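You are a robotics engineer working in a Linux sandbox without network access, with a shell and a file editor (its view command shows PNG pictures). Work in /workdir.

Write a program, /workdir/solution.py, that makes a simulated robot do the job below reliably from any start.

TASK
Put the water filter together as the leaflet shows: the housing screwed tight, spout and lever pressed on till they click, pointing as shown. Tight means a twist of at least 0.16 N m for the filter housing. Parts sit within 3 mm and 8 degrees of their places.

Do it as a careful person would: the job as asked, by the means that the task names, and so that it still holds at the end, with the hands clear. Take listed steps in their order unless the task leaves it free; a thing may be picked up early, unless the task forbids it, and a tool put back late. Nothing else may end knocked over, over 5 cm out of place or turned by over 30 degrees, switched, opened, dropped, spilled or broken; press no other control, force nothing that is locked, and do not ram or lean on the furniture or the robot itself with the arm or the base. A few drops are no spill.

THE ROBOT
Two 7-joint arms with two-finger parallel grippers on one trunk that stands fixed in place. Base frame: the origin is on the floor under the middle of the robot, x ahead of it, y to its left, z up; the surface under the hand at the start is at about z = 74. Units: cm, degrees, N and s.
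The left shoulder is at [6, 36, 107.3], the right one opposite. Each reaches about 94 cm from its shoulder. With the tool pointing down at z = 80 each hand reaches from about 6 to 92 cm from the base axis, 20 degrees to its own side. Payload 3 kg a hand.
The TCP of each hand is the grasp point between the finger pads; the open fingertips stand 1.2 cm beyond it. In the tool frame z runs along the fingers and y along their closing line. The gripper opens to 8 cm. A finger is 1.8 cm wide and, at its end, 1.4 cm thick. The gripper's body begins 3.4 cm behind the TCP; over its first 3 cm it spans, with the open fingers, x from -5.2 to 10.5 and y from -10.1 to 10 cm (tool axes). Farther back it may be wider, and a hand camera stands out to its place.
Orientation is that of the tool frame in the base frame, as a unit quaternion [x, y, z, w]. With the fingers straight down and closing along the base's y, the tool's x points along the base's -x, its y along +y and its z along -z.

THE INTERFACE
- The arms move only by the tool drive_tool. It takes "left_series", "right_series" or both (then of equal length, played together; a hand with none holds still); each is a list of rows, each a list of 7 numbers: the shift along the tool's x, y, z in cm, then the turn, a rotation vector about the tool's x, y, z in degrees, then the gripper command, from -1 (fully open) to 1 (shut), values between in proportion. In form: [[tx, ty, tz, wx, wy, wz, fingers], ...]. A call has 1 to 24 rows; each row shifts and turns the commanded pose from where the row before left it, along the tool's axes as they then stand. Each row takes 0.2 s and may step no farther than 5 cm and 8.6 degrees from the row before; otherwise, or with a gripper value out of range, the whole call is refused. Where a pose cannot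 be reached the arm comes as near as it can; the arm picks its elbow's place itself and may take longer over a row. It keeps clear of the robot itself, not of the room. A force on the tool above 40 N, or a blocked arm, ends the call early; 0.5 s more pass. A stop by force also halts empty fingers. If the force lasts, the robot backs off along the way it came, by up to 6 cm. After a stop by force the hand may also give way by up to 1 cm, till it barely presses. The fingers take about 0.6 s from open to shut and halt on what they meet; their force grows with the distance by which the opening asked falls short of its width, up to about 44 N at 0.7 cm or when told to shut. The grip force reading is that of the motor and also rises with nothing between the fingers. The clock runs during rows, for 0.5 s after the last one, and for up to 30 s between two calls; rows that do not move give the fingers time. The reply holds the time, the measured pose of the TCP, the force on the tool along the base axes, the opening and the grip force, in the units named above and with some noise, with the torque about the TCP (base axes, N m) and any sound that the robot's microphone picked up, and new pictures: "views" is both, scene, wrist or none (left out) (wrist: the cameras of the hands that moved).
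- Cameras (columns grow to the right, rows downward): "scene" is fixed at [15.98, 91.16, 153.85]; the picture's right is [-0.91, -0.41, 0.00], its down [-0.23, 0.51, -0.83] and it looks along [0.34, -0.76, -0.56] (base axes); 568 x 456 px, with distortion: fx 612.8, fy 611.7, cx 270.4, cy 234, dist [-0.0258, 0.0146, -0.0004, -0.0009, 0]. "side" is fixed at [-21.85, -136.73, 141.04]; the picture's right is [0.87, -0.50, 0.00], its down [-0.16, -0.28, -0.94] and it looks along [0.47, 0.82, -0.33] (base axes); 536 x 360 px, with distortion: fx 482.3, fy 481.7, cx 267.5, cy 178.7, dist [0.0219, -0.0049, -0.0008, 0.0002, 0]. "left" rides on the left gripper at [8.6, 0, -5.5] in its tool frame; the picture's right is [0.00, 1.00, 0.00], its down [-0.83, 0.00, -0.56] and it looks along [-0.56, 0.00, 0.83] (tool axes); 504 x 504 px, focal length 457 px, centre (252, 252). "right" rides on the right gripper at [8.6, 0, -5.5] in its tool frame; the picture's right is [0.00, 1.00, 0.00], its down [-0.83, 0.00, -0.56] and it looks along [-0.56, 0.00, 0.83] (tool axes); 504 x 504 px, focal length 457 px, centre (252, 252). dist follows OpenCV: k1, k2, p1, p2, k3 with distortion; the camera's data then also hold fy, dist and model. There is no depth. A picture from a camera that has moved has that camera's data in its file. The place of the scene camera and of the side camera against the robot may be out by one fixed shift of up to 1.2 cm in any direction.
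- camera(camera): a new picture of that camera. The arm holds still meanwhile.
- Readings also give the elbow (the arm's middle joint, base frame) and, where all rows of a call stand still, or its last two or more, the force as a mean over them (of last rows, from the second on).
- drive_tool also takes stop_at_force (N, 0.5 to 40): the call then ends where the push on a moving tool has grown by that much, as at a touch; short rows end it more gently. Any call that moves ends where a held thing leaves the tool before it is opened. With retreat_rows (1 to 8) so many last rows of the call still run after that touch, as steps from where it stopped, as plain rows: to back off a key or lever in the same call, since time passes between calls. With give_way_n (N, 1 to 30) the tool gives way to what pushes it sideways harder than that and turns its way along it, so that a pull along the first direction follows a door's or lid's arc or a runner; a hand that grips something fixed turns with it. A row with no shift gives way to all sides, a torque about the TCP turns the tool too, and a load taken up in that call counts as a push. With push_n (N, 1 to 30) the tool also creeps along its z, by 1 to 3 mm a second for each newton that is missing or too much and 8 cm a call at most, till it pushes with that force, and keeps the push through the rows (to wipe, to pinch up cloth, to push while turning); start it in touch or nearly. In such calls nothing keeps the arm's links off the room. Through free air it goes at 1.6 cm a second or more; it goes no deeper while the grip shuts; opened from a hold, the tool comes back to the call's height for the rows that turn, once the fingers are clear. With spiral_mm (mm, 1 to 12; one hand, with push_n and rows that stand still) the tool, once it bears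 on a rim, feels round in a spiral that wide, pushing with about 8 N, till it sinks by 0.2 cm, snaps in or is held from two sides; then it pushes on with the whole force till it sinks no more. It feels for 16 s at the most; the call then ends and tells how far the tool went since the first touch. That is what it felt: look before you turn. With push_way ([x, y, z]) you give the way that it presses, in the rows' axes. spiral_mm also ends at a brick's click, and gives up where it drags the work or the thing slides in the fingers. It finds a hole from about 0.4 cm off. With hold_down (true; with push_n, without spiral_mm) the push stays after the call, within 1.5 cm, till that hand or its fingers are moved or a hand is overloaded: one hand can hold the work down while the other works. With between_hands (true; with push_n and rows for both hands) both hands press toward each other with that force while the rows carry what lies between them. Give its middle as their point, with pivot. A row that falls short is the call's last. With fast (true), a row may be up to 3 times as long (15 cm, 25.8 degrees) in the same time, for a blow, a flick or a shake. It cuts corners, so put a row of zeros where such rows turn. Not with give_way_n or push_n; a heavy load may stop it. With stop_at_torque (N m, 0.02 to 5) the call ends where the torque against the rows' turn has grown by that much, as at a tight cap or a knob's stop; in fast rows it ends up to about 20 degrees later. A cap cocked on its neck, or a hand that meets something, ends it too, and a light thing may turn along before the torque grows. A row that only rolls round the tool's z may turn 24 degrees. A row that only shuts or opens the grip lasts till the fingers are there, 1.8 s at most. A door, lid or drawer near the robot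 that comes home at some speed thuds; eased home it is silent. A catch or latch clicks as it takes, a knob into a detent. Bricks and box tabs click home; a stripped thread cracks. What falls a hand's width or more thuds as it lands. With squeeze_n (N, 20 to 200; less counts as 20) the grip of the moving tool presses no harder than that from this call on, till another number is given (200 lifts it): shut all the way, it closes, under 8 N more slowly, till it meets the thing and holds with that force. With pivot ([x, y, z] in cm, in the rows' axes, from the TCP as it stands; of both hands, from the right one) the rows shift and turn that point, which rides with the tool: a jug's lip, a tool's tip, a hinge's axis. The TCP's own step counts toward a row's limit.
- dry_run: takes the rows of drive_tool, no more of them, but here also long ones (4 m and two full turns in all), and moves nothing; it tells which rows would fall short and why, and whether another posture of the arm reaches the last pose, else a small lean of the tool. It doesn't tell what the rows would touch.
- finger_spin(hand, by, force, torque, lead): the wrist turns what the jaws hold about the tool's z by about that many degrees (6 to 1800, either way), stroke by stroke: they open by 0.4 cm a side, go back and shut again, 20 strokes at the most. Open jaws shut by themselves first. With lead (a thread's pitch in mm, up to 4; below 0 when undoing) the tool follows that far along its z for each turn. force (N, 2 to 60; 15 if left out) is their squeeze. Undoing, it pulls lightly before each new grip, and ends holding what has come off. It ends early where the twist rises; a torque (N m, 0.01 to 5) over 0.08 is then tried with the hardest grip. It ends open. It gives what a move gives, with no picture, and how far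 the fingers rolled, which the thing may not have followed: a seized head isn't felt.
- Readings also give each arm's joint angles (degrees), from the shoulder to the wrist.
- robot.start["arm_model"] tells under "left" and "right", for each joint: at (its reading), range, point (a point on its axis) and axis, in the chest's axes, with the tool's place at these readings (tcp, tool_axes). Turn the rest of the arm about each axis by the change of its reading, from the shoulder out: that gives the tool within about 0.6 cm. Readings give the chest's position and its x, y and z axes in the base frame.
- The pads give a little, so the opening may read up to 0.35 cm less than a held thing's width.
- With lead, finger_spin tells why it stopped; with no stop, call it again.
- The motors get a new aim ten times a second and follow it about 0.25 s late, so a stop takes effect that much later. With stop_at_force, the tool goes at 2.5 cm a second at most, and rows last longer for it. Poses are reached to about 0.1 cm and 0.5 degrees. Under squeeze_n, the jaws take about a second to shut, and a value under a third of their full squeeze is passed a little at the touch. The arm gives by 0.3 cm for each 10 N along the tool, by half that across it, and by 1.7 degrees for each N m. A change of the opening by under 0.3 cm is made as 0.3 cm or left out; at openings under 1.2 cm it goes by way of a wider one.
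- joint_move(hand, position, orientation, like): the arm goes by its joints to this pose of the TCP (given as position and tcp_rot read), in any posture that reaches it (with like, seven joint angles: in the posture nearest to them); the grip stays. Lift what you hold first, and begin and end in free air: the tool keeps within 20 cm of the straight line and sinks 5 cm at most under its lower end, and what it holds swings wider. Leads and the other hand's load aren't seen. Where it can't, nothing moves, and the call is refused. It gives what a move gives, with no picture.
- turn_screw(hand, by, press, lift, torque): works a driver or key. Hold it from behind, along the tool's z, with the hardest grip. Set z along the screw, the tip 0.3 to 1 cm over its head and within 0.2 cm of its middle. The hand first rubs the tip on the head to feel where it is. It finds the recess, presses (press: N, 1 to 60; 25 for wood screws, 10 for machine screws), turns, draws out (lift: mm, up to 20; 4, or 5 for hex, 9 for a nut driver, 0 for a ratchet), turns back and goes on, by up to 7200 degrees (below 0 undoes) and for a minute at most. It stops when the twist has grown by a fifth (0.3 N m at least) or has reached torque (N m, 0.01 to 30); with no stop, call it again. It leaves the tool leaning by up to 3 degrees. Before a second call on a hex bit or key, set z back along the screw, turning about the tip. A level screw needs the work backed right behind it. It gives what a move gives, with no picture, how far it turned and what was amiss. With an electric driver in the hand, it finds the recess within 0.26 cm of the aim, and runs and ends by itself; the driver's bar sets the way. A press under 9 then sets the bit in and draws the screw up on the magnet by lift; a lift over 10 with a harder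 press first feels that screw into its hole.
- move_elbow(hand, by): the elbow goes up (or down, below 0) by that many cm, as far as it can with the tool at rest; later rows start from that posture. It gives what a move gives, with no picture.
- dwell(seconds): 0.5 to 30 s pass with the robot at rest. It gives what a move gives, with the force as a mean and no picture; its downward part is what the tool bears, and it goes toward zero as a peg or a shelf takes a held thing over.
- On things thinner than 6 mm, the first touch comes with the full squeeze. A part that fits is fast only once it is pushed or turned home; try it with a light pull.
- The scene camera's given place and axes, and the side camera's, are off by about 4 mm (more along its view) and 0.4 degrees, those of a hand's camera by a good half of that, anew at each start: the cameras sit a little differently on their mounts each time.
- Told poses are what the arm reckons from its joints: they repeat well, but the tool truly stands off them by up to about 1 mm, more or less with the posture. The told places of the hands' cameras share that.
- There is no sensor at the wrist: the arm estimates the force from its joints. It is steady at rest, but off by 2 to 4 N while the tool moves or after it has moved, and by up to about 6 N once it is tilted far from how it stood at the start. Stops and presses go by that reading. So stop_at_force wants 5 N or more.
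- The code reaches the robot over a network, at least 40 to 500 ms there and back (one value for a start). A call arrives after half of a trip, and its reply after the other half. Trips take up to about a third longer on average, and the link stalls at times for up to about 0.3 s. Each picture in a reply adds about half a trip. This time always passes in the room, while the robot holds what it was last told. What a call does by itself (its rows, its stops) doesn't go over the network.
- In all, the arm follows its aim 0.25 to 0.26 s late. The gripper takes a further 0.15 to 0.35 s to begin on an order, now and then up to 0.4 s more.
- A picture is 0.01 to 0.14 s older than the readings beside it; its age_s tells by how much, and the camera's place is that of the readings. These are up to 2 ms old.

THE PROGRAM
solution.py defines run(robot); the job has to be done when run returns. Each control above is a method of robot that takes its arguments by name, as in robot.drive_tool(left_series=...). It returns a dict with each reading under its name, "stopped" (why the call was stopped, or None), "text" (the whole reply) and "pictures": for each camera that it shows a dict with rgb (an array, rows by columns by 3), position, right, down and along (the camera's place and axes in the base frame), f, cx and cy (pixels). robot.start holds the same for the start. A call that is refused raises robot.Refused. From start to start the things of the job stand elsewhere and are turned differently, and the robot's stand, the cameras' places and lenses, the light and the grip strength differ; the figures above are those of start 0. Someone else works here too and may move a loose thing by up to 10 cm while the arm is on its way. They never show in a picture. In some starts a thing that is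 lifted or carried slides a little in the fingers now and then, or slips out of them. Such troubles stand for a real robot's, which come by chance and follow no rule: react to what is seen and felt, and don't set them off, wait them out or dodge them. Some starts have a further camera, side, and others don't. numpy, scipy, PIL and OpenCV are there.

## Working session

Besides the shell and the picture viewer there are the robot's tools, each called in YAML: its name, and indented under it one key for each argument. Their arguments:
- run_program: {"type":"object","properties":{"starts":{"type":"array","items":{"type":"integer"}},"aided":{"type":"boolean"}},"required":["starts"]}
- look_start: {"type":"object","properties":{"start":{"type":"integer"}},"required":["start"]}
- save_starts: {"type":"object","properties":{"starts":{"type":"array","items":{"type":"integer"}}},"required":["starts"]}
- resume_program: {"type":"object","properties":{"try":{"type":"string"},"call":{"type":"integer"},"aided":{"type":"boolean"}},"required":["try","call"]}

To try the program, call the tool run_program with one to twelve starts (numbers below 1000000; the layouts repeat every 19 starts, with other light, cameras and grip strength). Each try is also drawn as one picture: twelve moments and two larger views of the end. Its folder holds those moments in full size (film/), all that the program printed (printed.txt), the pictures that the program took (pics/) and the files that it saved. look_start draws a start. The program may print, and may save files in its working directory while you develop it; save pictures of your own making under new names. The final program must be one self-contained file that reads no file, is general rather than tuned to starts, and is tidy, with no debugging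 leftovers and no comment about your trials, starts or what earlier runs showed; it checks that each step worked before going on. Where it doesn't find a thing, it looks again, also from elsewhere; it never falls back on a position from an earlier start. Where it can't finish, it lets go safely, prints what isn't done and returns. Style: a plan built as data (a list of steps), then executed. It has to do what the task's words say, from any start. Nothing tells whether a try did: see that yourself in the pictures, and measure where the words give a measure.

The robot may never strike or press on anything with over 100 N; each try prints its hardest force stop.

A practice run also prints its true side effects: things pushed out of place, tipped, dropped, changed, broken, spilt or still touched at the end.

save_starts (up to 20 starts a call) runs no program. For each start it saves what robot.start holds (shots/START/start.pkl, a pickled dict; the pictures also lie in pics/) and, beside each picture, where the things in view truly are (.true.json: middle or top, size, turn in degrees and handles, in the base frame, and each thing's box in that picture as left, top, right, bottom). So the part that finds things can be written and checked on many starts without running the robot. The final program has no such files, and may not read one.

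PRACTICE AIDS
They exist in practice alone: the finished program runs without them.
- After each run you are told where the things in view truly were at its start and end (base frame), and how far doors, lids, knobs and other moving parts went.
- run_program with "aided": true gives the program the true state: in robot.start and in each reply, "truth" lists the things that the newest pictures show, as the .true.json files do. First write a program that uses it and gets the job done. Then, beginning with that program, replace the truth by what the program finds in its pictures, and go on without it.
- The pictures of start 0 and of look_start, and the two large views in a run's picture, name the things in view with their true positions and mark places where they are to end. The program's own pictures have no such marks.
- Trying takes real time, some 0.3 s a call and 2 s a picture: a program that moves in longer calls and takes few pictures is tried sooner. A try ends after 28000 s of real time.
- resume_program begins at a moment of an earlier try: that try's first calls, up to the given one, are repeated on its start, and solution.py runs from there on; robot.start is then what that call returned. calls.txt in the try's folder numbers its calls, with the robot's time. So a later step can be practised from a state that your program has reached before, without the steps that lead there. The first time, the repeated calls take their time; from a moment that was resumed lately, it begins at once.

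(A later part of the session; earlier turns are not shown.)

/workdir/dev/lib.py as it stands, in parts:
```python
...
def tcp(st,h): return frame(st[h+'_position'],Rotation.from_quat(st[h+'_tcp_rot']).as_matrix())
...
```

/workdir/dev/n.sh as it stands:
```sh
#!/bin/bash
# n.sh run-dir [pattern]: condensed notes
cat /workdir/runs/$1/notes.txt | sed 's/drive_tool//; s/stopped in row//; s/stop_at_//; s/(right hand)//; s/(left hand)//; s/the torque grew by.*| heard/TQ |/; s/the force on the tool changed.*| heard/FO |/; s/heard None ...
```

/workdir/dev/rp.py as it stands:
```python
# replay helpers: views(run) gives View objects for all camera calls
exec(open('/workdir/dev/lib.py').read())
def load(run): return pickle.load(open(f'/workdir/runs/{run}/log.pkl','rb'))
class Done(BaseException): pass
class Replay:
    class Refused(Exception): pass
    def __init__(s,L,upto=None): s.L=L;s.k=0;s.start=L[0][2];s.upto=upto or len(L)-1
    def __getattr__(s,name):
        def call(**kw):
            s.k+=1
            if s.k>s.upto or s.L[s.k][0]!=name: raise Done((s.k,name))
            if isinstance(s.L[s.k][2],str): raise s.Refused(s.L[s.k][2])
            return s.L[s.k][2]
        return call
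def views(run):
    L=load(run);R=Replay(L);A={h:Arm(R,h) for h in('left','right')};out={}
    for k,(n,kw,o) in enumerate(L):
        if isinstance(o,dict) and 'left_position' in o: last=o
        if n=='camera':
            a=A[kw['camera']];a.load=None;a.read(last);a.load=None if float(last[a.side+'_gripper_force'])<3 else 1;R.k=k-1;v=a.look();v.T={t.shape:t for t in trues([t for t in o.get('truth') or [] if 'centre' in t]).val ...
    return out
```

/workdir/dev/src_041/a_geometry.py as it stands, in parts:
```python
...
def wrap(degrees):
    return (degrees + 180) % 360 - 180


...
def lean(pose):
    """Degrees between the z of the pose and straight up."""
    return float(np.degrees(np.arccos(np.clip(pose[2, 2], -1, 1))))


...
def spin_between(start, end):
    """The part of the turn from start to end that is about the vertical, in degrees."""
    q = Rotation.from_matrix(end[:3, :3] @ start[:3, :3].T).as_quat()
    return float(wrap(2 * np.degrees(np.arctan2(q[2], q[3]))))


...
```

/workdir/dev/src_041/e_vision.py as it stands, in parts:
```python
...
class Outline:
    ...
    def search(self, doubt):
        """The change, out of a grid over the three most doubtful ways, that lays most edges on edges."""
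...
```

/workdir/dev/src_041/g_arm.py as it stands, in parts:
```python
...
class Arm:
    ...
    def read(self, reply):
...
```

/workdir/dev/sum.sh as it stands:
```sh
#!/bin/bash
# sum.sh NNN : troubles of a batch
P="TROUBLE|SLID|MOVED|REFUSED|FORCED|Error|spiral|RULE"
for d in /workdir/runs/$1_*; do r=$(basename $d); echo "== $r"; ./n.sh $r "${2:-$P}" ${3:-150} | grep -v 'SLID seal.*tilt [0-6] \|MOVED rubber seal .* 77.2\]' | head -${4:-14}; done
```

run_program:
  starts: [113,114,115,116,117,118]
  aided: true

```text
start 113: the program ran to its end; ended at 447 s after 231 calls; force stops 0; side effects: none; picture: runs/042_start113/film.png
truly, at the start (base frame, cm): water filter base middle [59.2, -7.8, 76.9], turned 12.0 degrees; rubber seal middle [55.5, 26.1, 74.6], turned -92.0 degrees; carbon cartridge middle [61.4, 18.1, 77.6], turned -106.0 degrees; pleated sleeve middle [49.9, 17.6, 78.2], turned 5.0 degrees; cartridge stopper middle [42.3, 18.0, 75.3], turned 87.0 degrees; filter housing middle [40.3, 8.6, 77.6], turned -7.0 degrees; filter spout middle [41.1, -25.5, 81.1], turned -73.0 degrees; filter lever middle [57.0, 6.6, 74.9], turned 175.0 degrees; upper tier middle [57.5, -40.0, 75.6], turned -180.0 degrees; leaflet middle [84.1, 7.7, 87.3], turned -92.0 degrees; divider middle [41.5, -42.9, 77.0], turned -180.0 degrees; inner lid middle [57.5, -49.5, 74.9], turned -180.0 degrees; divider middle [41.5, -47.1, 77.0], turned -180.0 degrees; spout stand middle [39.8, -21.1, 75.3], turned -73.0 degrees; divider rack middle [41.5, -45.0, 75.1], turned -90.0 degrees; sesame brittle packet middle [48.5, 41.8, 75.3], turned -2.0 degrees
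truly, at the end (base frame, cm): water filter base middle [59.2, -7.8, 76.9], turned 12.0 degrees; rubber seal middle [56.2, -9.4, 77.2], turned -98.0 degrees; carbon cartridge middle [56.2, -9.4, 81.4], turned -106.0 degrees; pleated sleeve middle [56.2, -9.5, 80.8], turned 2.0 degrees; cartridge stopper middle [56.2, -9.5, 85.5], turned 84.0 degrees; filter housing middle [56.2, -9.4, 83.1], turned 153.0 degrees; filter spout middle [66.5, -5.3, 83.0], turned 13.0 degrees; filter lever middle [64.6, -11.4, 78.0], turned 12.0 degrees; divider middle [41.5, -47.1, 77.0], turned -180.0 degrees; divider middle [41.5, -42.9, 77.0], turned -180.0 degrees; divider rack middle [41.5, -45.0, 75.1], turned -90.0 degrees; teal mailer right inner wall middle [43.5, 51.9, 74.1], turned to 0.0 degrees (shut 90.0, open 0.0); teal mailer right wall top middle [43.5, 54.8, 74.1], turned to 0.0 degrees (shut 90.0, open 0.0); teal mailer right front ear middle [35.6, 58.4, 74.1], turned to -0.0 degrees (shut 90.0, open 0.0); teal mailer right outer wall middle [43.5, 57.8, 74.1], turned to -0.0 degrees (shut 90.0, open 0.0); sesame brittle packet middle [48.5, 41.8, 75.3], turned -2.0 degrees
truly, parts that move: teal mailer right inner wall turns from 90 (shut) to 0 (open) degrees: 0 at the start, 0 to 0 on the way, 0 at the end; teal mailer right wall top turns from 90 (shut) to 0 (open) degrees: 0 at the start, 0 to 0 on the way, 0 at the end; teal mailer right front ear turns from 90 (shut) to 0 (open) degrees: -0 at the start, -0 to -0 on the way, -0 at the end; teal mailer right outer wall turns from 90 (shut) to 0 (open) degrees: -0 at the start, -0 to -0 on the way, -0 at the end; teal mailer right back ear turns from 90 (shut) to 0 (open) degrees: 0 at the start, 0 to 0 on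 the way, 0 at the end; teal mailer front wall turns from 90 (shut) to 0 (open) degrees: 0 at the start, 0 to 0 on the way, 0 at the end; teal mailer right lid wing turns from 90 (shut) to 0 (open) degrees: 0 at the start, 0 to 0 on the way, 0 at the end

start 114: the program ran to its end; ended at 485 s after 275 calls; force stops 0; side effects: none; picture: runs/042_start114/film.png
truly, at the start (base frame, cm): water filter base middle [65.0, -3.1, 76.9], turned -177.0 degrees; rubber seal middle [57.9, -19.3, 74.6], turned 9.0 degrees; carbon cartridge middle [52.9, 12.5, 77.6], turned 59.0 degrees; pleated sleeve middle [53.6, 21.9, 78.2], turned 71.0 degrees; cartridge stopper middle [40.0, -17.3, 75.3], turned -10.0 degrees; filter housing middle [69.0, -21.6, 77.6], turned 28.0 degrees; filter spout middle [50.9, -25.1, 81.1], turned -60.0 degrees; filter lever middle [48.4, -2.5, 74.9], turned -171.0 degrees; spout stand middle [48.6, -21.0, 75.3], turned -60.0 degrees; upper tier middle [62.5, -45.0, 75.6], turned -180.0 degrees; sesame brittle packet middle [53.5, 36.8, 75.3], turned -2.0 degrees; divider rack middle [46.5, -50.0, 75.1], turned -90.0 degrees
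truly, at the end (base frame, cm): water filter base middle [64.8, -1.6, 76.9], turned 172.0 degrees; rubber seal middle [68.2, -1.1, 77.2], turned -35.0 degrees; carbon cartridge middle [68.2, -1.1, 81.4], turned 41.0 degrees; pleated sleeve middle [68.2, -1.1, 80.8], turned 63.0 degrees; cartridge stopper middle [68.2, -1.1, 85.5], turned -17.0 degrees; filter housing middle [68.2, -1.2, 83.1], turned 128.0 degrees; filter spout middle [57.1, -1.5, 83.0], turned 173.0 degrees; filter lever middle [61.0, 3.5, 78.0], turned 170.0 degrees; divider middle [46.5, -52.1, 77.0], turned -180.0 degrees; divider middle [46.5, -47.9, 77.0], turned -180.0 degrees; teal mailer right front ear middle [40.6, 53.4, 74.1], turned to -0.0 degrees (shut 90.0, open 0.0); divider rack middle [46.5, -50.0, 75.1], turned -90.0 degrees; teal mailer right outer wall middle [48.5, 52.8, 74.1], turned to -0.0 degrees (shut 90.0, open 0.0); teal mailer right wall top middle [48.5, 49.8, 74.1], turned to 0.0 degrees (shut 90.0, open 0.0); teal mailer right inner wall middle [48.5, 46.9, 74.1], turned to 0.0 degrees (shut 90.0, open 0.0); teal mailer front wall middle [40.5, 64.0, 74.1], turned to 0.0 degrees (shut 90.0, open 0.0)
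truly, parts that move: teal mailer right front ear turns from 90 (shut) to 0 (open) degrees: -0 at the start, -0 to -0 on the way, -0 at the end; teal mailer right outer wall turns from 90 (shut) to 0 (open) degrees: -0 at the start, -0 to -0 on the way, -0 at the end; teal mailer right wall top turns from 90 (shut) to 0 (open) degrees: 0 at the start, 0 to 0 on the way, 0 at the end; teal mailer right inner wall turns from 90 (shut) to 0 (open) degrees: 0 at the start, 0 to 0 on the way, 0 at the end; teal mailer front wall turns from 90 (shut) to 0 (open) degrees: 0 at the start, 0 to 0 on the way, 0 at the end; teal mailer right back ear turns from 90 (shut) to 0 (open) degrees: 0 at the start, 0 to 0 on the way, 0 at the end; teal mailer right lid wing turns from 90 (shut) to 0 (open) degrees: 0 at the start, 0 to 0 on the way, 0 at the end

start 115: the program ran to its end; ended at 390 s after 233 calls; force stops 0; side effects: none; picture: runs/042_start115/film.png
truly, at the start (base frame, cm): water filter base middle [53.6, 5.0, 76.9], turned -115.0 degrees; rubber seal middle [37.3, 25.8, 74.6], turned -2.0 degrees; carbon cartridge middle [28.8, 12.5, 77.6], turned 120.0 degrees; pleated sleeve middle [55.8, 27.7, 78.2], turned -58.0 degrees; cartridge stopper middle [51.5, -22.8, 75.3], turned 180.0 degrees; filter housing middle [32.8, -0.1, 77.6], turned 42.0 degrees; filter spout middle [37.2, -26.2, 81.1], turned -89.0 degrees; filter lever middle [38.1, 19.0, 74.9], turned 124.0 degrees; upper tier middle [52.5, -40.0, 75.6], turned -180.0 degrees; leaflet middle [76.7, -8.3, 87.3], turned -88.0 degrees; inner lid middle [52.5, -49.5, 74.9], turned -180.0 degrees; spout stand middle [37.1, -21.5, 75.3], turned -89.0 degrees; divider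 middle [36.5, -42.9, 77.0], turned -180.0 degrees; divider middle [36.5, -47.1, 77.0], turned -180.0 degrees; divider rack middle [36.5, -45.0, 75.1], turned -90.0 degrees; sesame brittle packet middle [43.5, 41.8, 75.3], turned -2.0 degrees
truly, at the end (base frame, cm): water filter base middle [53.6, 5.1, 76.9], turned -115.0 degrees; rubber seal middle [54.2, 8.4, 77.2], turned -9.0 degrees; carbon cartridge middle [54.2, 8.4, 81.4], turned 125.0 degrees; pleated sleeve middle [54.2, 8.5, 80.8], turned -52.0 degrees; cartridge stopper middle [54.1, 8.5, 85.5], turned -176.0 degrees; filter housing middle [54.2, 8.4, 83.1], turned -115.0 degrees; filter spout middle [51.2, -2.3, 83.0], turned -115.0 degrees; filter lever middle [47.5, 2.9, 78.0], turned -115.0 degrees; divider middle [36.5, -47.1, 77.0], turned -180.0 degrees; divider middle [36.5, -42.9, 77.0], turned -180.0 degrees; teal mailer right inner wall middle [38.5, 51.8, 74.1], turned to 0.0 degrees (shut 90.0, open 0.0); teal mailer right wall top middle [38.5, 54.8, 74.1], turned to 0.0 degrees (shut 90.0, open 0.0); divider rack middle [36.5, -45.0, 75.1], turned -90.0 degrees; teal mailer right outer wall middle [38.5, 57.7, 74.1], turned to -0.0 degrees (shut 90.0, open 0.0); sesame brittle packet middle [43.5, 41.8, 75.3], turned -2.0 degrees; teal mailer right back ear middle [46.4, 58.4, 74.1], turned to 0.0 degrees (shut 90.0, open 0.0)
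truly, parts that move: teal mailer right inner wall turns from 90 (shut) to 0 (open) degrees: 0 at the start, 0 to 0 on the way, 0 at the end; teal mailer right wall top turns from 90 (shut) to 0 (open) degrees: 0 at the start, 0 to 0 on the way, 0 at the end; teal mailer right outer wall turns from 90 (shut) to 0 (open) degrees: -0 at the start, -0 to -0 on the way, -0 at the end; teal mailer right front ear turns from 90 (shut) to 0 (open) degrees: -0 at the start, -0 to -0 on the way, -0 at the end; teal mailer right back ear turns from 90 (shut) to 0 (open) degrees: 0 at the start, 0 to 0 on the way, 0 at the end; teal mailer right lid wing turns from 90 (shut) to 0 (open) degrees: 0 at the start, 0 to 0 on the way, 0 at the end

start 116: the program ran to its end; ended at 430 s after 223 calls; force stops 0; side effects: none; picture: runs/042_start116/film.png
truly, at the start (base frame, cm): water filter base middle [69.7, 3.2, 76.9], turned -103.0 degrees; rubber seal middle [63.3, -12.3, 74.6], turned 93.0 degrees; carbon cartridge middle [43.8, 18.8, 77.6], turned 153.0 degrees; pleated sleeve middle [55.4, 17.8, 78.2], turned 6.0 degrees; cartridge stopper middle [62.0, -25.0, 75.3], turned 39.0 degrees; filter housing middle [50.8, -1.7, 77.6], turned 40.0 degrees; filter spout middle [49.3, -25.0, 81.1], turned -74.0 degrees; filter lever middle [56.4, 24.9, 74.9], turned 0.0 degrees; spout stand middle [48.0, -20.5, 75.3], turned -74.0 degrees; divider middle [51.5, -42.9, 77.0], turned -180.0 degrees; divider middle [51.5, -47.1, 77.0], turned -180.0 degrees; divider rack middle [51.5, -45.0, 75.1], turned -90.0 degrees; upper tier middle [67.5, -40.0, 75.6], turned -180.0 degrees; sesame brittle packet middle [58.5, 41.8, 75.3], turned -2.0 degrees
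truly, at the end (base frame, cm): water filter base middle [69.8, 3.3, 76.9], turned -104.0 degrees; rubber seal middle [69.8, 6.7, 77.2], turned 85.0 degrees; carbon cartridge middle [69.8, 6.7, 81.4], turned 156.0 degrees; pleated sleeve middle [69.8, 6.7, 80.8], turned 8.0 degrees; cartridge stopper middle [69.7, 6.7, 85.5], turned 39.0 degrees; filter housing middle [69.8, 6.7, 83.1], turned 150.0 degrees; filter spout middle [68.8, -4.4, 83.0], turned -104.0 degrees; filter lever middle [64.3, 0.1, 78.0], turned -105.0 degrees; divider middle [51.5, -47.1, 77.0], turned -180.0 degrees; divider middle [51.5, -42.9, 77.0], turned -180.0 degrees; teal mailer right front ear middle [45.6, 58.4, 74.1], turned to -0.0 degrees (shut 90.0, open 0.0); divider rack middle [51.5, -45.0, 75.1], turned -90.0 degrees; teal mailer right inner wall middle [53.5, 51.9, 74.1], turned to 0.0 degrees (shut 90.0, open 0.0); teal mailer right wall top middle [53.5, 54.8, 74.1], turned to 0.0 degrees (shut 90.0, open 0.0); teal mailer right outer wall middle [53.5, 57.8, 74.1], turned to -0.0 degrees (shut 90.0, open 0.0); teal mailer front wall middle [45.5, 69.0, 74.1], turned to 0.0 degrees (shut 90.0, open 0.0)
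truly, parts that move: teal mailer right front ear turns from 90 (shut) to 0 (open) degrees: -0 at the start, -0 to -0 on the way, -0 at the end; teal mailer right inner wall turns from 90 (shut) to 0 (open) degrees: 0 at the start, 0 to 0 on the way, 0 at the end; teal mailer right wall top turns from 90 (shut) to 0 (open) degrees: 0 at the start, 0 to 0 on the way, 0 at the end; teal mailer right outer wall turns from 90 (shut) to 0 (open) degrees: -0 at the start, -0 to -0 on the way, -0 at the end; teal mailer front wall turns from 90 (shut) to 0 (open) degrees: 0 at the start, 0 to 0 on the way, 0 at the end; teal mailer right back ear turns from 90 (shut) to 0 (open) degrees: 0 at the start, 0 to 0 on the way, 0 at the end

start 117: the program ran to its end; ended at 403 s after 237 calls; force stops 0; side effects: none; picture: runs/042_start117/film.png
truly, at the start (base frame, cm): water filter base middle [53.5, 11.3, 76.9], turned 80.0 degrees; rubber seal middle [35.9, -11.3, 74.6], turned 140.0 degrees; carbon cartridge middle [39.0, 16.3, 77.6], turned 84.0 degrees; pleated sleeve middle [48.5, 26.6, 78.2], turned -161.0 degrees; cartridge stopper middle [37.3, 1.6, 75.3], turned -55.0 degrees; filter housing middle [55.6, -12.8, 77.6], turned -127.0 degrees; filter spout middle [43.3, -11.4, 81.1], turned -86.0 degrees; filter lever middle [40.9, 33.9, 74.9], turned 42.0 degrees; upper tier middle [57.5, -30.0, 75.6], turned -180.0 degrees; leaflet middle [82.7, 7.0, 87.3], turned -93.0 degrees; spout stand middle [43.0, -6.7, 75.3], turned -86.0 degrees; sesame brittle packet middle [48.5, 51.8, 75.3], turned -2.0 degrees; divider middle [41.5, -32.9, 77.0], turned -180.0 degrees; inner lid middle [57.5, -39.5, 74.9], turned -180.0 degrees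; divider middle [41.5, -37.1, 77.0], turned -180.0 degrees; divider rack middle [41.5, -35.0, 75.1], turned -90.0 degrees
truly, at the end (base frame, cm): water filter base middle [53.5, 11.4, 76.9], turned 81.0 degrees; rubber seal middle [53.8, 8.0, 77.2], turned 157.0 degrees; carbon cartridge middle [53.9, 7.9, 81.4], turned 88.0 degrees; pleated sleeve middle [53.9, 7.9, 80.8], turned -156.0 degrees; cartridge stopper middle [53.9, 7.9, 85.5], turned -48.0 degrees; filter housing middle [53.8, 7.9, 83.1], turned -87.0 degrees; filter spout middle [53.9, 19.0, 83.0], turned 79.0 degrees; filter lever middle [58.7, 15.1, 78.0], turned 81.0 degrees; omelette cup middle [42.5, -59.5, 76.1], turned -99.0 degrees; sesame brittle packet middle [48.5, 51.8, 75.3], turned -2.0 degrees; divider middle [41.5, -37.1, 77.0], turned -180.0 degrees; teal mailer right inner wall middle [43.5, 61.8, 74.1], turned to 0.0 degrees (shut 90.0, open 0.0); bean cup middle [42.0, -69.0, 76.1], turned -84.0 degrees; rice tier middle [54.5, -55.0, 76.1], turned -90.0 degrees; divider middle [41.5, -32.9, 77.0], turned -180.0 degrees; divider rack middle [41.5, -35.0, 75.1], turned -90.0 degrees
truly, parts that move: teal mailer right inner wall turns from 90 (shut) to 0 (open) degrees: 0 at the start, 0 to 0 on the way, 0 at the end; teal mailer right front ear turns from 90 (shut) to 0 (open) degrees: -0 at the start, -0 to -0 on the way, -0 at the end; teal mailer right outer wall turns from 90 (shut) to 0 (open) degrees: -0 at the start, -0 to -0 on the way, -0 at the end; teal mailer right back ear turns from 90 (shut) to 0 (open) degrees: 0 at the start, 0 to 0 on the way, 0 at the end; teal mailer front wall turns from 90 (shut) to 0 (open) degrees: 0 at the start, 0 to 0 on the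 way, 0 at the end

start 118: the program ran to its end; ended at 487 s after 247 calls; force stops 0; side effects: none; picture: runs/042_start118/film.png
truly, at the start (base frame, cm): water filter base middle [66.1, 0.2, 76.9], turned 83.0 degrees; rubber seal middle [54.9, 9.0, 74.6], turned 79.0 degrees; carbon cartridge middle [49.5, 15.0, 77.6], turned 80.0 degrees; pleated sleeve middle [79.4, 17.3, 78.2], turned -88.0 degrees; cartridge stopper middle [44.3, -18.5, 75.3], turned -99.0 degrees; filter housing middle [72.2, -20.0, 77.6], turned -78.0 degrees; filter spout middle [57.7, -22.8, 81.1], turned -76.0 degrees; filter lever middle [54.8, 18.6, 74.9], turned -14.0 degrees; spout stand middle [56.5, -18.3, 75.3], turned -76.0 degrees; upper tier middle [67.5, -45.0, 75.6], turned -180.0 degrees; sesame brittle packet middle [58.5, 36.8, 75.3], turned -2.0 degrees; divider middle [51.5, -47.9, 77.0], turned -180.0 degrees; divider middle [51.5, -52.1, 77.0], turned -180.0 degrees; divider rack middle [51.5, -50.0, 75.1], turned -90.0 degrees; leaflet middle [90.2, -15.0, 87.3], turned -90.0 degrees; inner lid middle [67.5, -54.5, 74.9], turned -180.0 degrees
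truly, at the end (base frame, cm): water filter base middle [66.1, 0.2, 76.9], turned 83.0 degrees; rubber seal middle [66.6, -3.3, 77.2], turned 71.0 degrees; carbon cartridge middle [66.6, -3.3, 81.4], turned 65.0 degrees; pleated sleeve middle [66.6, -3.3, 80.8], turned -96.0 degrees; cartridge stopper middle [66.6, -3.3, 85.5], turned -92.0 degrees; filter housing middle [66.6, -3.2, 83.1], turned 128.0 degrees; filter spout middle [66.2, 7.9, 83.0], turned 83.0 degrees; filter lever middle [71.2, 4.0, 78.0], turned 83.0 degrees; divider middle [51.5, -52.1, 77.0], turned -180.0 degrees; divider middle [51.5, -47.9, 77.0], turned -180.0 degrees; teal mailer right front ear middle [45.6, 53.4, 74.1], turned to -0.0 degrees (shut 90.0, open 0.0); divider rack middle [51.5, -50.0, 75.1], turned -90.0 degrees; teal mailer front wall middle [45.5, 64.0, 74.1], turned to 0.0 degrees (shut 90.0, open 0.0); teal mailer right outer wall middle [53.5, 52.8, 74.1], turned to -0.0 degrees (shut 90.0, open 0.0); teal mailer right inner wall middle [53.5, 46.9, 74.1], turned to 0.0 degrees (shut 90.0, open 0.0); teal mailer middle [53.5, 64.0, 74.1], turned -90.0 degrees
truly, parts that move: teal mailer right inner wall turns from 90 (shut) to 0 (open) degrees: 0 at the start, 0 to 0 on the way, 0 at the end; teal mailer right front ear turns from 90 (shut) to 0 (open) degrees: -0 at the start, -0 to -0 on the way, -0 at the end; teal mailer front wall turns from 90 (shut) to 0 (open) degrees: 0 at the start, 0 to 0 on the way, 0 at the end; teal mailer right outer wall turns from 90 (shut) to 0 (open) degrees: -0 at the start, -0 to -0 on the way, -0 at the end; teal mailer right wall top turns from 90 (shut) to 0 (open) degrees: 0 at the start, 0 to 0 on the way, 0 at the end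; teal mailer right back ear turns from 90 (shut) to 0 (open) degrees: 0 at the start, 0 to 0 on the way, 0 at the end; teal mailer left front ear turns from 90 (shut) to 0 (open) degrees: -0 at the start, -0 to -0 on the way, -0 at the end; teal mailer right lid wing turns from 90 (shut) to 0 (open) degrees: 0 at the start, 0 to 0 on the way, 0 at the end
```

```bash
cd /workdir/dev && ./sum.sh 042; for d in ../runs/042_*; do echo $d; cat $d/printed.txt; done; ./n.sh 042_start114 . 200 | tail -90
```

```text
== 042_start113
 34   64.8    *  {'push_n': 8, 'spiral_mm': 3} |  3 : it sank and bears again, or is held from |  z 79.01 F [-0.5, 1.1, 3.7] T [-0.13, -0.11, 0.07] w 
== 042_start114
193  348.0 TROUBLE in see_on_base the base is not where it was
== 042_start115
== 042_start116
 32   65.9    *  {'push_n': 8, 'spiral_mm': 3} |  3 : it sank and bears again, or is held from |  z 79.04 F [1.3, 0.9, 0.3] T [-0.08, 0.13, -0.04] w 2
== 042_start117
109  176.2   SLID housing [0.13 0.36 0.42] tilt 90 z 79.7 w 3.9
== 042_start118
 31   60.9    *  {'push_n': 8, 'spiral_mm': 3} |  3 : it sank and bears again, or is held fro |  z 79.1 F [1.6, 0.8, 1.3] T [-0.16, 0.02, 0.28] w 2.56
 43   79.7   SLID cartridge [ 0.23 -0.06  2.16] tilt 1 z 77.7 w 3.28
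207  414.4   SLID lever [0.85 0.33 2.46] tilt 4 z 75.0 w 2.45
209  417.5   SLID lever [-0.09  0.02  0.62] tilt 0 z 74.9 w 0.0
209  417.5 TROUBLE in seat a part slipped out of the left hand
../runs/042_start113
../runs/042_start114
../runs/042_start115
../runs/042_start116
../runs/042_start117
../runs/042_start118
149  253.0   load housing [68.37 -1.98 94.97] h62.4 l0.2 ERR [-0.03  0.02 -0.03] Y -42.0 tilt 0 sup 1.25 w 3.84 inhand [-0.06 -0.04 12.5 ]
152  259.9   note base [65.03 -3.   76.91] h-176.8 l0.0 ERR [0.03 0.1  0.01] Y -177.0 tilt 0 sup 0.58 score 0.82
152  259.9   load housing [68.27 -1.92 84.93] h62.4 l0.2 ERR [ 0.07  0.08 -0.07] Y -42.0 tilt 0 sup 1.30 w 3.84 inhand [-0.04 -0.03 12.5 ]
154  263.8   note housing [68.27 -1.92 83.91] h-176.8 l0.0 ERR [ 0.07  0.08 -1.09] Y -42.0 tilt 0 sup 0.30 score 0.82
157  266.8 SEE_ON_BASE
157  266.8   note base [64.98 -2.99 76.91] h-176.9 l0.0 ERR [-0.02  0.11  0.01] Y -177.0 tilt 0 sup 0.54 score 0.82
157  266.8   note housing [68.23 -1.95 83.85] h-177.4 l0.2 ERR [-0.07  0.05 -0.05] Y -42.0 tilt 0 sup 0.44 score 0.99
157  266.8   seen True
157  266.8 TIGHTEN
163  279.9    *  {'push_n': 16, 'torque': 0.3}  |  z 89.99 F [-8.1, -5.2, 16.7] T [0.19, 0.14, 0.06] w 3.84 j7 -0.3 base [65.1, -3.1] -177.0 housing [-3.3 -0.   9.7] y-65 t0
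163  279.9   turned 185 False
164  283.8    *  {'push_n': 16, 'torque': 0.3}  |  z 89.88 F [-4.8, -3.3, 15.8] T [-0.01, -0.05, 0.1] w 3.84 j7 102.5 base [65.1, -3.1] -176.0 housing [-3.3  0.   9.6] y-177 t0
164  283.8   turned 287 False
171  298.7    *  {'push_n': 16, 'torque': 0.3}  |  z 89.55 F [4.6, -1.8, 14.2] T [-0.24, 0.11, 0.23] w 3.8 j7 10.4 base [65.2, -3.1] -176.0 housing [-3.3  0.   9.5] y-18 t0
171  298.7   turned 472 False
172  302.4    *  {'push_n': 16, 'torque': 0.3}  |  z 89.43 F [2.4, -5.1, 15.1] T [0.08, 0.15, 0.21] w 3.8 j7 103.0 base [65.2, -3.1] -176.0 housing [-3.3 -0.1  9.4] y-118 t0
172  302.4   turned 565 False
179  318.2    *  {'push_n': 16, 'torque': 0.3} |  20 : TQ  z 89.32 F [-1.3, -2.9, -0.6] T [0.17, -0.08, 0.12] w 3.86 j7 -38.9 base [65.2, -3.0] -175.0 housing [-3.4 -0.   9.2] y93 t0
179  318.2   turned 700 True
180  321.7    *  {'push_n': 16, 'torque': 0.3}  |  z 89.32 F [-3.1, -4.4, 16.8] T [-0.01, 0.2, 0.04] w 3.86 j7 -20.6 base [65.2, -3.0] -175.0 housing [-3.4 -0.   9.2] y73 t0
180  321.7   turned 718 False
181  324.2    *  {'push_n': 16, 'torque': 0.3}  |  z 89.27 F [-2.7, -5.8, 14.8] T [-0.47, -0.07, 0.06] w 3.86 j7 17.8 base [65.2, -3.0] -175.0 housing [-3.4 -0.   9.2] y32 t0
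181  324.2   turned 757 False
182  330.4    *  {'push_n': 16, 'torque': 0.3}  |  z 89.24 F [-9.4, -6.0, 15.9] T [0.12, 0.6, 0.26] w 3.86 j7 90.7 base [64.6, -1.9] 175.0 housing [-3.4 -0.   9.1] y-38 t1
182  330.4   turned 830 False
189  342.7    *  {'push_n': 16, 'torque': 0.3} |  8 : TQ  z 89.32 F [-4.6, 0.9, 0.4] T [-0.08, -0.19, -0.01] w 3.84 j7 -166.3 base [64.9, -1.6] 171.0 housing [-3.3  0.1  9.2] y-42 t0
189  342.7   turned 838 True
190  344.8    *  {'push_n': 16, 'torque': 0.3} |  7 : TQ  z 89.29 F [-3.2, -1.2, 0.8] T [0.06, -0.09, -0.03] w 3.82 j7 -163.3 base [64.9, -1.6] 171.0 housing [-3.3 -0.   9.1] y-44 t0
190  344.8   turned 841 True
190  344.8   note housing [68.22 -1.91 83.16] h-176.9 l0.0 ERR [-0.08  0.09 -0.74] Y -42.0 tilt 0 sup 0.44 score 0.99
193  348.0 SEE_ON_BASE
193  348.0 TROUBLE in see_on_base the base is not where it was
195  350.5 TIGHTEN
195  350.5 LOOK_FOR
195  350.5 LOOK_NEAR
199  358.5   note stand [ 48.69 -21.01  75.35] h-60.0 l0.0 sup 0.61 score 1.51
199  358.5   note lever [48.43 -2.32 74.9 ] h-170.8 l0.0 ERR [0.03 0.18 0.  ] Y -171.0 tilt 0 sup 0.72 score 1.50
199  358.5   note base [64.89 -1.35 76.9 ] h171.9 l0.0 ERR [-0.01  0.25 -0.  ] Y 171.0 tilt 0 sup 0.38 score 1.25
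202  364.4   note base [64.9  -1.52 76.9 ] h171.7 l0.0 ERR [-0.    0.08 -0.  ] Y 171.0 tilt 0 sup 0.54 score 1.25
208  373.6    *  {'push_n': 16, 'torque': 0.3} |  6 : TQ  z 89.38 F [0.0, 1.3, -1.3] T [0.05, -0.19, 0.02] w 3.8 j7 -184.3 base [64.9, -1.6] 172.0 housing [-3.3  0.   9.1] y-44 t0
208  373.6   turned 842 True
209  375.6    *  {'push_n': 16, 'torque': 0.3} |  7 : TQ  z 89.37 F [-1.7, 1.2, -0.4] T [0.01, -0.31, 0.06] w 3.8 j7 -182.8 base [64.9, -1.6] 171.0 housing [-3.3 -0.   9.1] y-44 t0
209  375.6   turned 843 True
209  375.6   note housing [68.29 -1.11 83.15] h171.7 l0.0 ERR [-0.01  0.09  0.05] Y 127.0 tilt 0 sup 0.54 score 1.25
212  378.5 SEE_ON_BASE
212  378.5   note base [65.01 -1.56 76.9 ] h171.1 l0.0 ERR [ 0.11  0.04 -0.  ] Y 171.0 tilt 0 sup 0.50 score 1.25
212  378.5   note housing [68.37 -1.15 83.08] h171.2 l0.2 ERR [ 0.07  0.05 -0.02] Y 127.0 tilt 0 sup 0.47 score 0.84
212  378.5   seen True
212  378.5 TAKE spout left tilt 0 worth 4.5
218  390.3   note spout [ 51.   -25.02  81.09] h-59.6 l3.0 ERR [ 0.1   0.08 -0.01] Y -60.0 tilt 3 sup 0.44 score 0.92
223  398.7   load spout [ 50.85 -24.8   83.42] h-59.6 l0.1 ERR [0.05 0.   0.02] Y -60.0 tilt 0 sup 1.01 w 0.89 inhand [-0.04  0.02  8.7 ]
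223  398.7 SEAT
225  404.9   note base [64.97 -1.54 76.9 ] h171.3 l0.0 ERR [ 0.07  0.06 -0.  ] Y 171.0 tilt 0 sup 0.56 score 0.91
225  404.9   load spout [57.31 -1.27 86.88] h171.5 l0.3 ERR [0.11 0.03 0.08] Y 172.0 tilt 1 sup 1.15 w 0.89 inhand [-0.03  0.02  8.7 ]
228  408.4   note base [64.96 -1.56 76.9 ] h171.3 l0.0 ERR [ 0.06  0.04 -0.  ] Y 171.0 tilt 0 sup 0.49 score 0.88
228  408.4   load spout [57.25 -1.26 85.08] h171.1 l0.4 ERR [ 0.15 -0.06  0.08] Y 171.0 tilt 0 sup 1.19 w 0.89 inhand [-0.06  0.02  8.7 ]
230  412.6 POINT_RIGHT
230  412.6   note spout [57.26 -1.3  83.22] h171.3 l0.0 ERR [ 0.16 -0.1  -1.78] Y 171.0 tilt 0 sup 0.46 score 0.96
233  415.6 SEE_ON_BASE
233  415.6   note base [64.99 -1.57 76.9 ] h171.2 l0.0 ERR [ 0.09  0.03 -0.  ] Y 171.0 tilt 0 sup 0.55 score 0.96
233  415.6   note spout [57.3  -1.3  83.15] h171.2 l0.4 ERR [ 0.1   0.   -0.05] Y 172.0 tilt 0 sup 0.52 score 0.92
233  415.6   seen True
236  420.7 CLICK
237  424.9    *  {'force': 26} |  17 : FO | snap z 85.96 F [-3.0, 2.9, 1.6] T [-0.02, -0.22, 0.13] w 0.89 j7 -138.8 base [64.9, -1.6] 171.0 spout [7.7 1.8 9. ] y1 t0
238  425.8   note spout [57.29 -1.28 82.97] h171.2 l0.0 ERR [ 0.09  0.02 -0.23] Y 172.0 tilt 0 sup 0.52 score 0.92
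241  428.7 SEE_ON_BASE
241  428.7   note base [65.   -1.58 76.9 ] h171.3 l0.0 ERR [ 0.1   0.02 -0.  ] Y 171.0 tilt 0 sup 0.56 score 0.92
241  428.7   note spout [57.28 -1.33 82.97] h171.8 l0.4 ERR [ 0.08 -0.03 -0.03] Y 172.0 tilt 0 sup 0.53 score 0.96
241  428.7   seen True
241  428.7 TAKE lever right tilt 30 worth 3.8
247  440.7   note lever [48.42 -2.48 74.9 ] h-171.1 l0.0 ERR [ 0.02  0.02 -0.  ] Y -171.0 tilt 0 sup 0.48 score 1.20
252  447.6   load lever [48.39 -2.44 77.15] h-171.2 l0.3 ERR [-0.01 -0.04 -0.05] Y -171.0 tilt 0 sup 1.34 w 2.43 inhand [-0.73 -0.    1.47]
252  447.6 SEAT
254  452.9   note base [64.93 -1.51 76.9 ] h171.4 l0.0 ERR [ 0.03  0.09 -0.  ] Y 171.0 tilt 0 sup 0.37 score 0.93
254  452.9   load lever [61.26  3.65 81.81] h171.0 l0.8 ERR [-0.04  0.05 -0.09] Y 170.0 tilt 2 sup 1.36 w 2.41 inhand [-0.73 -0.01  1.48]
257  456.2   note base [64.94 -1.49 76.9 ] h171.4 l0.0 ERR [ 0.04  0.11 -0.  ] Y 171.0 tilt 0 sup 0.36 score 0.63
257  456.2   load lever [61.15  3.61 79.61] h170.3 l0.8 ERR [-0.05  0.01 -0.09] Y 170.0 tilt 1 sup 1.37 w 2.41 inhand [-0.73 -0.02  1.49]
259  460.0 POINT_RIGHT
259  460.0   note lever [61.18  3.68 78.35] h171.4 l0.0 ERR [-0.02  0.08 -1.35] Y 170.0 tilt 1 sup 0.24 score 0.61
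262  462.8 SEE_ON_BASE
262  462.8   note base [64.66 -1.51 76.9 ] h171.3 l0.0 ERR [-0.24  0.09 -0.  ] Y 171.0 tilt 0 sup 0.39 score 0.61
262  462.8   note lever [61.09  3.59 78.27] h173.4 l0.1 ERR [-0.01 -0.01  0.17] Y 171.0 tilt 0 sup 0.46 score 1.17
262  462.8   seen True
266  469.4 CLICK
267  473.8    *  {'force': 26} |  18 : FO | snap z 78.88 F [0.3, -0.3, 1.1] T [0.12, -0.27, -0.01] w 2.41 j7 -48.2 base [64.8, -1.6] 172.0 lever [ 4.5 -3.6  4. ] y-2 t0
268  474.6   note lever [60.9   3.67 78.05] h171.3 l0.0 ERR [-0.2   0.07 -0.05] Y 171.0 tilt 0 sup 0.46 score 1.17
271  477.6 SEE_ON_BASE
271  477.6   note base [64.56 -1.5  76.9 ] h172.2 l0.0 ERR [-0.24  0.1  -0.  ] Y 172.0 tilt 0 sup 0.39 score 1.17
271  477.6   note lever [61.03  3.56 77.93] h167.4 l0.2 ERR [ 0.03  0.06 -0.07] Y 170.0 tilt 0 sup 0.50 score 1.11
271  477.6   seen True
```

```bash
cd /workdir/dev && cat > w1.py <<'E'
import re,glob,sys
for d in sorted(glob.glob('/workdir/runs/0[2-9]*')):
    try: L=open(d+'/notes.txt').read().split('\n')
    except: continue
    rows=[];
    for i,l in enumerate(L):
        if "'push_n': 16" in l and 'torque' in l:
            m=re.search(r'base \[([-\d.]+), ([-\d.]+)\] ([-\d.]+)',l); t=re.search(r'turned (\d+) (\w+)',L[i+1]) if i+1<len(L) else None
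            T=re.search(r' T \[([^]]*)\]',l)
            if m and t: rows.append((float(m[3]),int(t[1]),t[2][0],float(T[1].split(',')[2])))
    if rows:
        y0=rows[0][0]
        print(d[14:],' '.join(f"{t}{s if s=='T' else ''}({(y-y0+180)%360-180:.0f})" for y,t,s,T in rows[3:]))
E
python w1.py
```

```text
032_start62 578(0) 749(0) 825(0) 840T(0) 851T(0)
032_start68 560(0) 744(0) 815T(0) 827T(0)
032_start69 578(0) 748(0) 823(0) 835T(0) 836T(0)
032_start71 564(0) 747(0) 823(0) 841T(0) 843T(0)
032_start73 555(0) 738(0) 811(0) 827T(0) 829T(-1)
032_start76 337(0) 522(0) 577(0) 608T(1) 626(1) 750(1) 824(1) 836T(-2) 838T(-2)
033_start79 557(0) 740(1) 814(1) 833T(-4) 834T(-4)
033_start80 300(0) 485(0) 576(0) 660T(0) 679(0) 754(0) 827(0) 834T(-2) 835T(-2)
033_start81 500T(-1) 519(-1) 576(-1) 748(-1) 824(-1) 836T(-1) 851T(-2)
033_start82 560(-4) 745(-5) 818(-2) 835T(-3) 838T(-5)
033_start83 614(-4) 759(-3) 839(-3) 878T(-3) 887T(-3)
035_start88 560(0) 744(0) 818(0) 832T(0) 835T(0)
035_start89 580(0) 748(0) 823(0) 845T(0) 845T(-1)
035_start90 591(-3) 753(-1) 829(0) 873T(-6) 874T(-7)
035_start91 569(1) 745(1) 819(1) 834T(1) 835T(-2)
036_start92 573(0) 746(0) 820(0) 835T(0) 837T(0)
036_start93 576(0) 749(-1) 825(-1) 843T(0) 849T(0)
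036_start94 579(0) 750(0) 826(0) 845T(0) 848T(0)
036_start95 560(1) 745(3) 817(5) 825T(5) 828T(2)
036_start96 303(0) 494(-1) 588(-1) 603T(-1) 622(-1) 753(-1) 826(-1) 834T(-1) 837T(-1)
036_start97 559(0) 743(-1) 816(-1) 830T(-1) 832T(-1)
037_start100 577(0) 749(0) 825(-1) 844T(-1) 846T(0)
037_start101 586(0) 636T(0) 655(0) 754(0) 830(0) 854T(-1) 856T(-2)
037_start102 613(-1) 759(-2) 839(-2) 897T(-1) 898T(-1)
037_start103 602(0) 757(0) 834(0) 874T(0) 879T(0)
042_start113 587(0) 752(0) 829(0) 851T(0) 853T(0)
042_start114 565(1) 700T(2) 718(2) 757(2) 830(-8) 838T(-12) 841T(-12) 842T(-11) 843T(-12)
042_start115 584(0) 751(0) 825(0) 850T(0) 850T(0)
042_start116 570(0) 745(0) 818(0) 831T(-1) 833T(-1)
042_start117 294(0) 479(0) 539T(0) 558(0) 742(0) 816(0) 834T(1) 837T(1)
042_start118 480(0) 572(0) 745(0) 819(0) 836T(0) 840T(0)
```

```bash
cd /workdir/dev && cat q1.py; python q1.py 042_start114 176 191 2>&1 | cut -c1-420
```

```text
exec(open('/workdir/dev/rp.py').read())
L=load(sys.argv[1])
for k in range(int(sys.argv[2]),int(sys.argv[3])):
    n,kw,o=L[k]
    if isinstance(o,str): print(k,n,np.round(kw['position'],1),'dir',Rotation.from_quat(kw['orientation']).as_matrix()[:,2].round(2),np.round(kw['like']),o);continue
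    if n=='camera': print(k,n);continue
    h='left' if 'left_series' in kw or kw.get('hand')=='left' else 'right';p=tcp(o,h)
    t=[l for l in o['text'].split('\n') if not l.startswith(('left_','right_','time','chest','truth'))]
    print(k,n,h,len(kw.get(h+'_series',[])),p[:3,3].round(1),'dir',p[:3,2].round(2),np.round(o[h+'_joint angles']),'elbow',np.round(o[h+'_elbow']),' '.join(t)[:230])
176 drive_tool right 14 [67.9 -1.8 89.9] dir [-0.01 -0.   -1.  ] [  -1.   46.   39.   86.  -32.   59. -174.] elbow [ 33. -31. 124.] right joints allow a turn about the tool's z of: [330.0, -40.0]
177 drive_tool right 1 [67.9 -1.8 89.4] dir [-0.01 -0.   -1.  ] [  -1.   47.   38.   86.  -32.   59. -174.] elbow [ 34. -31. 124.] right joints allow a turn about the tool's z of: [330.0, -40.0]
178 drive_tool right 1 [68.2 -2.  89.5] dir [-0.  0. -1.] [  -1.   47.   38.   86.  -32.   59. -174.] elbow [ 33. -31. 124.] right joints allow a turn about the tool's z of: [330.0, -40.0]
179 drive_tool right 24 [68.6 -1.5 89.3] dir [ 0.01  0.   -1.  ] [ 19.  41.  13.  86. -10.  54. -39.] elbow [ 31. -26. 126.] right joints allow a turn about the tool's z of: [180.0, -190.0] stopped in row 20 (right hand): the torque grew by the amount asked; the commanded pose is now the measured one
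180 drive_tool right 14 [68.6 -1.5 89.3] dir [ 0.01  0.   -1.  ] [ 21.  41.   9.  86.  -8.  53. -21.] elbow [ 30. -25. 126.] right joints allow a turn about the tool's z of: [160.0, -210.0]
181 drive_tool right 9 [68.8 -1.7 89.3] dir [ 0.02 -0.   -1.  ] [27. 40.  2. 86. -2. 53. 18.] elbow [ 30. -23. 126.] right joints allow a turn about the tool's z of: [120.0, -250.0]
182 drive_tool right 24 [68.3 -1.6 89.2] dir [-0.01 -0.   -1.  ] [ 38.  41. -12.  86.  10.  55.  91.] elbow [ 28. -21. 126.] right joints allow a turn about the tool's z of: [40.0, -330.0]
183 drive_tool right 1 [68.2 -1.6 89.2] dir [-0. -0. -1.] [ 39.  41. -12.  86.  10.  54.  91.] elbow [ 28. -21. 126.] right joints allow a turn about the tool's z of: [40.0, -330.0]
184 drive_tool right 1 [68.2 -1.5 89.3] dir [ 0. -0. -1.] [ 39.  40. -12.  87.  10.  54.  91.] elbow [ 28. -21. 126.] right joints allow a turn about the tool's z of: [40.0, -330.0]
185 drive_tool right 1 [68.5 -1.9 89.8] dir [ 0.    0.01 -1.  ] [ 38.  40. -12.  87.  10.  54.  91.] elbow [ 28. -21. 126.] right joints allow a turn about the tool's z of: [40.0, -330.0]
186 drive_tool right 14 [68.5 -1.9 89.8] dir [ 0.  0. -1.] [  -1.   47.   38.   85.  -32.   59. -175.] elbow [ 33. -31. 124.] right joints allow a turn about the tool's z of: [330.0, -40.0]
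187 drive_tool right 1 [68.6 -1.9 89.4] dir [ 0.  0. -1.] [  -0.   47.   38.   85.  -32.   58. -174.] elbow [ 34. -31. 124.] right joints allow a turn about the tool's z of: [330.0, -40.0]
188 drive_tool right 1 [68.4 -1.6 89.5] dir [ 0.    0.01 -1.  ] [  -0.   47.   38.   85.  -32.   58. -174.] elbow [ 34. -31. 124.] right joints allow a turn about the tool's z of: [330.0, -40.0]
189 drive_tool right 24 [68.4 -1.2 89.3] dir [ 0.02  0.   -1.  ] [   1.   47.   37.   85.  -31.   57. -166.] elbow [ 34. -31. 124.] right joints allow a turn about the tool's z of: [320.0, -50.0] stopped in row 8 (right hand): the torque grew by the amount asked; the commanded pose is now the measured one
190 drive_tool right 14 [68.5 -1.1 89.3] dir [ 0.02  0.01 -1.  ] [   1.   46.   36.   86.  -31.   56. -163.] elbow [ 33. -30. 124.] right joints allow a turn about the tool's z of: [320.0, -50.0] stopped in row 7 (right hand): the torque grew by the amount asked; the commanded pose is now the measured one
```

```bash
cd /workdir/dev && cat > w2.py <<'E'
exec(open('/workdir/dev/rp.py').read())
import glob
for d in sorted(glob.glob('/workdir/runs/0[3-9]*')):
    try: L=load(d[14:])
    except Exception: continue
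    last=None;tot=0;s=[]
    for n,kw,o in L:
        if not isinstance(o,dict) or 'left_position' not in o: continue
        if 'stop_at_torque' in kw:
            h='left' if 'left_series' in kw else 'right'
            a,b=tcp(last,h),tcp(o,h);j=o[h+'_joint angles'][6]-last[h+'_joint angles'][6]
            dd=-spin_between(a,b);dd=j+wrap(dd-j);tot+=dd
            s.append(f"{tot:.0f}{'T' if o.get('stopped') else ''}[{np.linalg.norm((b-a)[:2,3]):.1f},{180-lean(b):.1f},{np.hypot(*o[h+'_contact_force'][:2]):.0f}]")
        last=o
    if s: print(d[14:],' '.join(s[3:]))
E
python w2.py
```

```text
032_start62 611[0.0,0.1,7] 793[0.1,0.1,3] 873[0.1,0.3,4] 889T[0.0,0.1,5] 901T[0.0,0.0,3]
032_start68 -830[0.0,0.5,5] -991[0.2,0.3,5] -913T[0.1,0.3,0] -900T[0.0,0.4,1]
032_start69 615[0.1,0.1,6] 797[0.2,0.1,1] 877[0.1,0.2,3] 889T[0.0,0.3,1] 891T[0.0,0.2,2]
032_start71 608[0.1,0.1,6] 804[0.1,0.0,4] 884[0.1,0.5,4] 904T[0.0,0.4,1] 905T[0.0,0.3,2]
032_start73 604[0.0,0.0,7] 804[0.1,0.1,6] 883[0.0,0.0,6] 900T[0.0,0.1,1] 903T[0.1,0.2,2]
032_start76 362[0.1,0.6,9] 562[0.3,0.8,2] 621[0.2,0.1,6] 655T[0.1,0.4,2] 675[0.1,0.3,9] 809[0.2,0.2,1] 888[0.1,0.3,4] 901T[0.1,0.3,5] 903T[0.0,0.3,1]
033_start79 607[0.1,0.3,9] 807[0.1,0.5,10] 886[0.1,0.2,10] 907T[0.3,0.3,0] 907T[0.0,0.4,2]
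033_start80 323[0.0,0.2,8] 523[0.1,0.5,5] 621[0.0,0.2,7] 712T[0.1,0.6,1] 732[0.0,0.5,6] 813[0.1,0.7,7] 893[0.1,0.3,7] 900T[0.1,0.5,3] 901T[0.0,0.4,2]
033_start81 531T[0.0,0.4,1] 551[0.0,0.5,5] 612[0.0,0.5,8] 796[0.1,0.3,2] 875[0.1,0.5,3] 888T[0.0,0.5,1] 904T[0.0,0.4,2]
033_start82 604[0.3,0.2,5] 805[0.7,1.4,17] 884[0.2,0.3,13] 902T[0.1,0.1,2] 906T[0.3,0.8,2]
033_start83 616[0.3,0.5,12] 762[0.1,0.1,6] 843[0.0,0.1,7] 881T[0.0,0.2,3] 891T[0.0,0.1,1]
035_start88 607[0.1,0.2,6] 807[0.2,0.9,1] 886[0.1,0.2,2] 902T[0.0,0.3,2] 904T[0.1,0.1,2]
035_start89 617[0.1,0.3,3] 797[0.3,0.5,6] 877[0.2,0.5,5] 900T[0.0,0.3,5] 901T[0.0,0.3,5]
035_start90 617[0.3,0.3,6] 785[0.7,0.5,14] 866[0.6,0.0,3] 911T[0.5,0.5,2] 911T[0.1,0.3,3]
035_start91 613[0.2,0.2,7] 804[0.0,0.2,6] 883[0.0,0.1,4] 899T[0.0,0.1,1] 900T[0.1,0.2,3]
036_start92 618[0.2,0.2,3] 805[0.2,0.6,1] 885[0.2,0.2,3] 901T[0.1,0.5,2] 902T[0.0,0.5,2]
036_start93 613[0.0,0.2,6] 797[0.1,0.3,4] 877[0.0,0.3,8] 896T[0.0,0.2,2] 902T[0.0,0.1,3]
036_start94 611[0.0,0.0,9] 792[0.1,0.1,11] 872[0.1,0.1,9] 891T[0.0,0.1,1] 895T[0.0,0.1,2]
036_start95 608[0.3,0.1,8] 807[0.6,1.0,16] 886[0.2,0.5,10] 894T[0.1,0.5,2] 897T[0.5,0.5,2]
036_start96 -39[0.1,0.5,6] -199[0.1,0.1,5] -457[0.0,0.1,3] -441T[0.0,0.3,2] -421[0.0,0.2,5] -643[0.1,0.1,6] -563[0.1,0.1,6] -556T[0.0,0.1,1] -552T[0.0,0.1,2]
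036_start97 -829[0.1,0.3,6] -990[0.0,0.1,5] -910[0.1,0.2,8] -894T[0.1,0.1,4] -893T[0.0,0.2,5]
037_start100 611[0.1,0.1,8] 794[0.2,0.2,6] 873[0.2,0.5,3] 893T[0.0,0.2,3] 896T[0.0,0.2,4]
037_start101 616[0.1,0.1,6] 668T[0.2,0.6,1] 689[0.1,0.7,3] 793[0.2,0.1,6] 874[0.2,0.3,2] 900T[0.1,0.4,1] 901T[0.1,0.5,1]
037_start102 615[0.3,0.1,10] 762[0.3,0.4,13] 842[0.2,0.2,15] 899T[0.1,0.2,1] 901T[0.0,0.3,2]
037_start103 -823[0.1,0.3,3] -1026[0.1,0.4,6] -946[0.1,0.1,5] -903T[0.0,0.3,2] -899T[0.0,0.4,1]
042_start113 614[0.1,0.2,2] 787[0.1,0.5,6] 867[0.1,0.3,7] 891T[0.0,0.1,2] 894T[0.0,0.1,2]
042_start114 612[0.1,0.3,6] 758T[0.6,0.5,3] 777[0.1,0.5,5] 819[0.2,0.9,6] 899[0.5,0.4,11] 906T[0.5,0.9,5] 909T[0.1,1.4,3] 910T[0.1,0.4,1] 912T[0.0,0.5,2]
042_start115 -823[0.1,0.1,7] -1007[0.0,0.3,2] -927[0.0,0.4,5] -901T[0.0,0.5,1] -900T[0.0,0.5,2]
042_start116 -822[0.1,0.2,10] -992[0.2,0.2,10] -912[0.1,0.1,8] -898T[0.1,0.2,2] -896T[0.1,0.3,2]
042_start117 318[0.1,0.1,5] 517[0.1,0.1,8] 582T[0.0,0.1,1] 602[0.0,0.1,4] 803[0.2,0.2,12] 882[0.2,0.1,9] 902T[0.0,0.1,1] 904T[0.0,0.2,1]
042_start118 517[0.2,0.3,2] 617[0.1,0.2,4] 805[0.2,0.4,4] 885[0.1,0.4,5] 903T[0.1,0.4,3] 907T[0.0,0.7,2]
```

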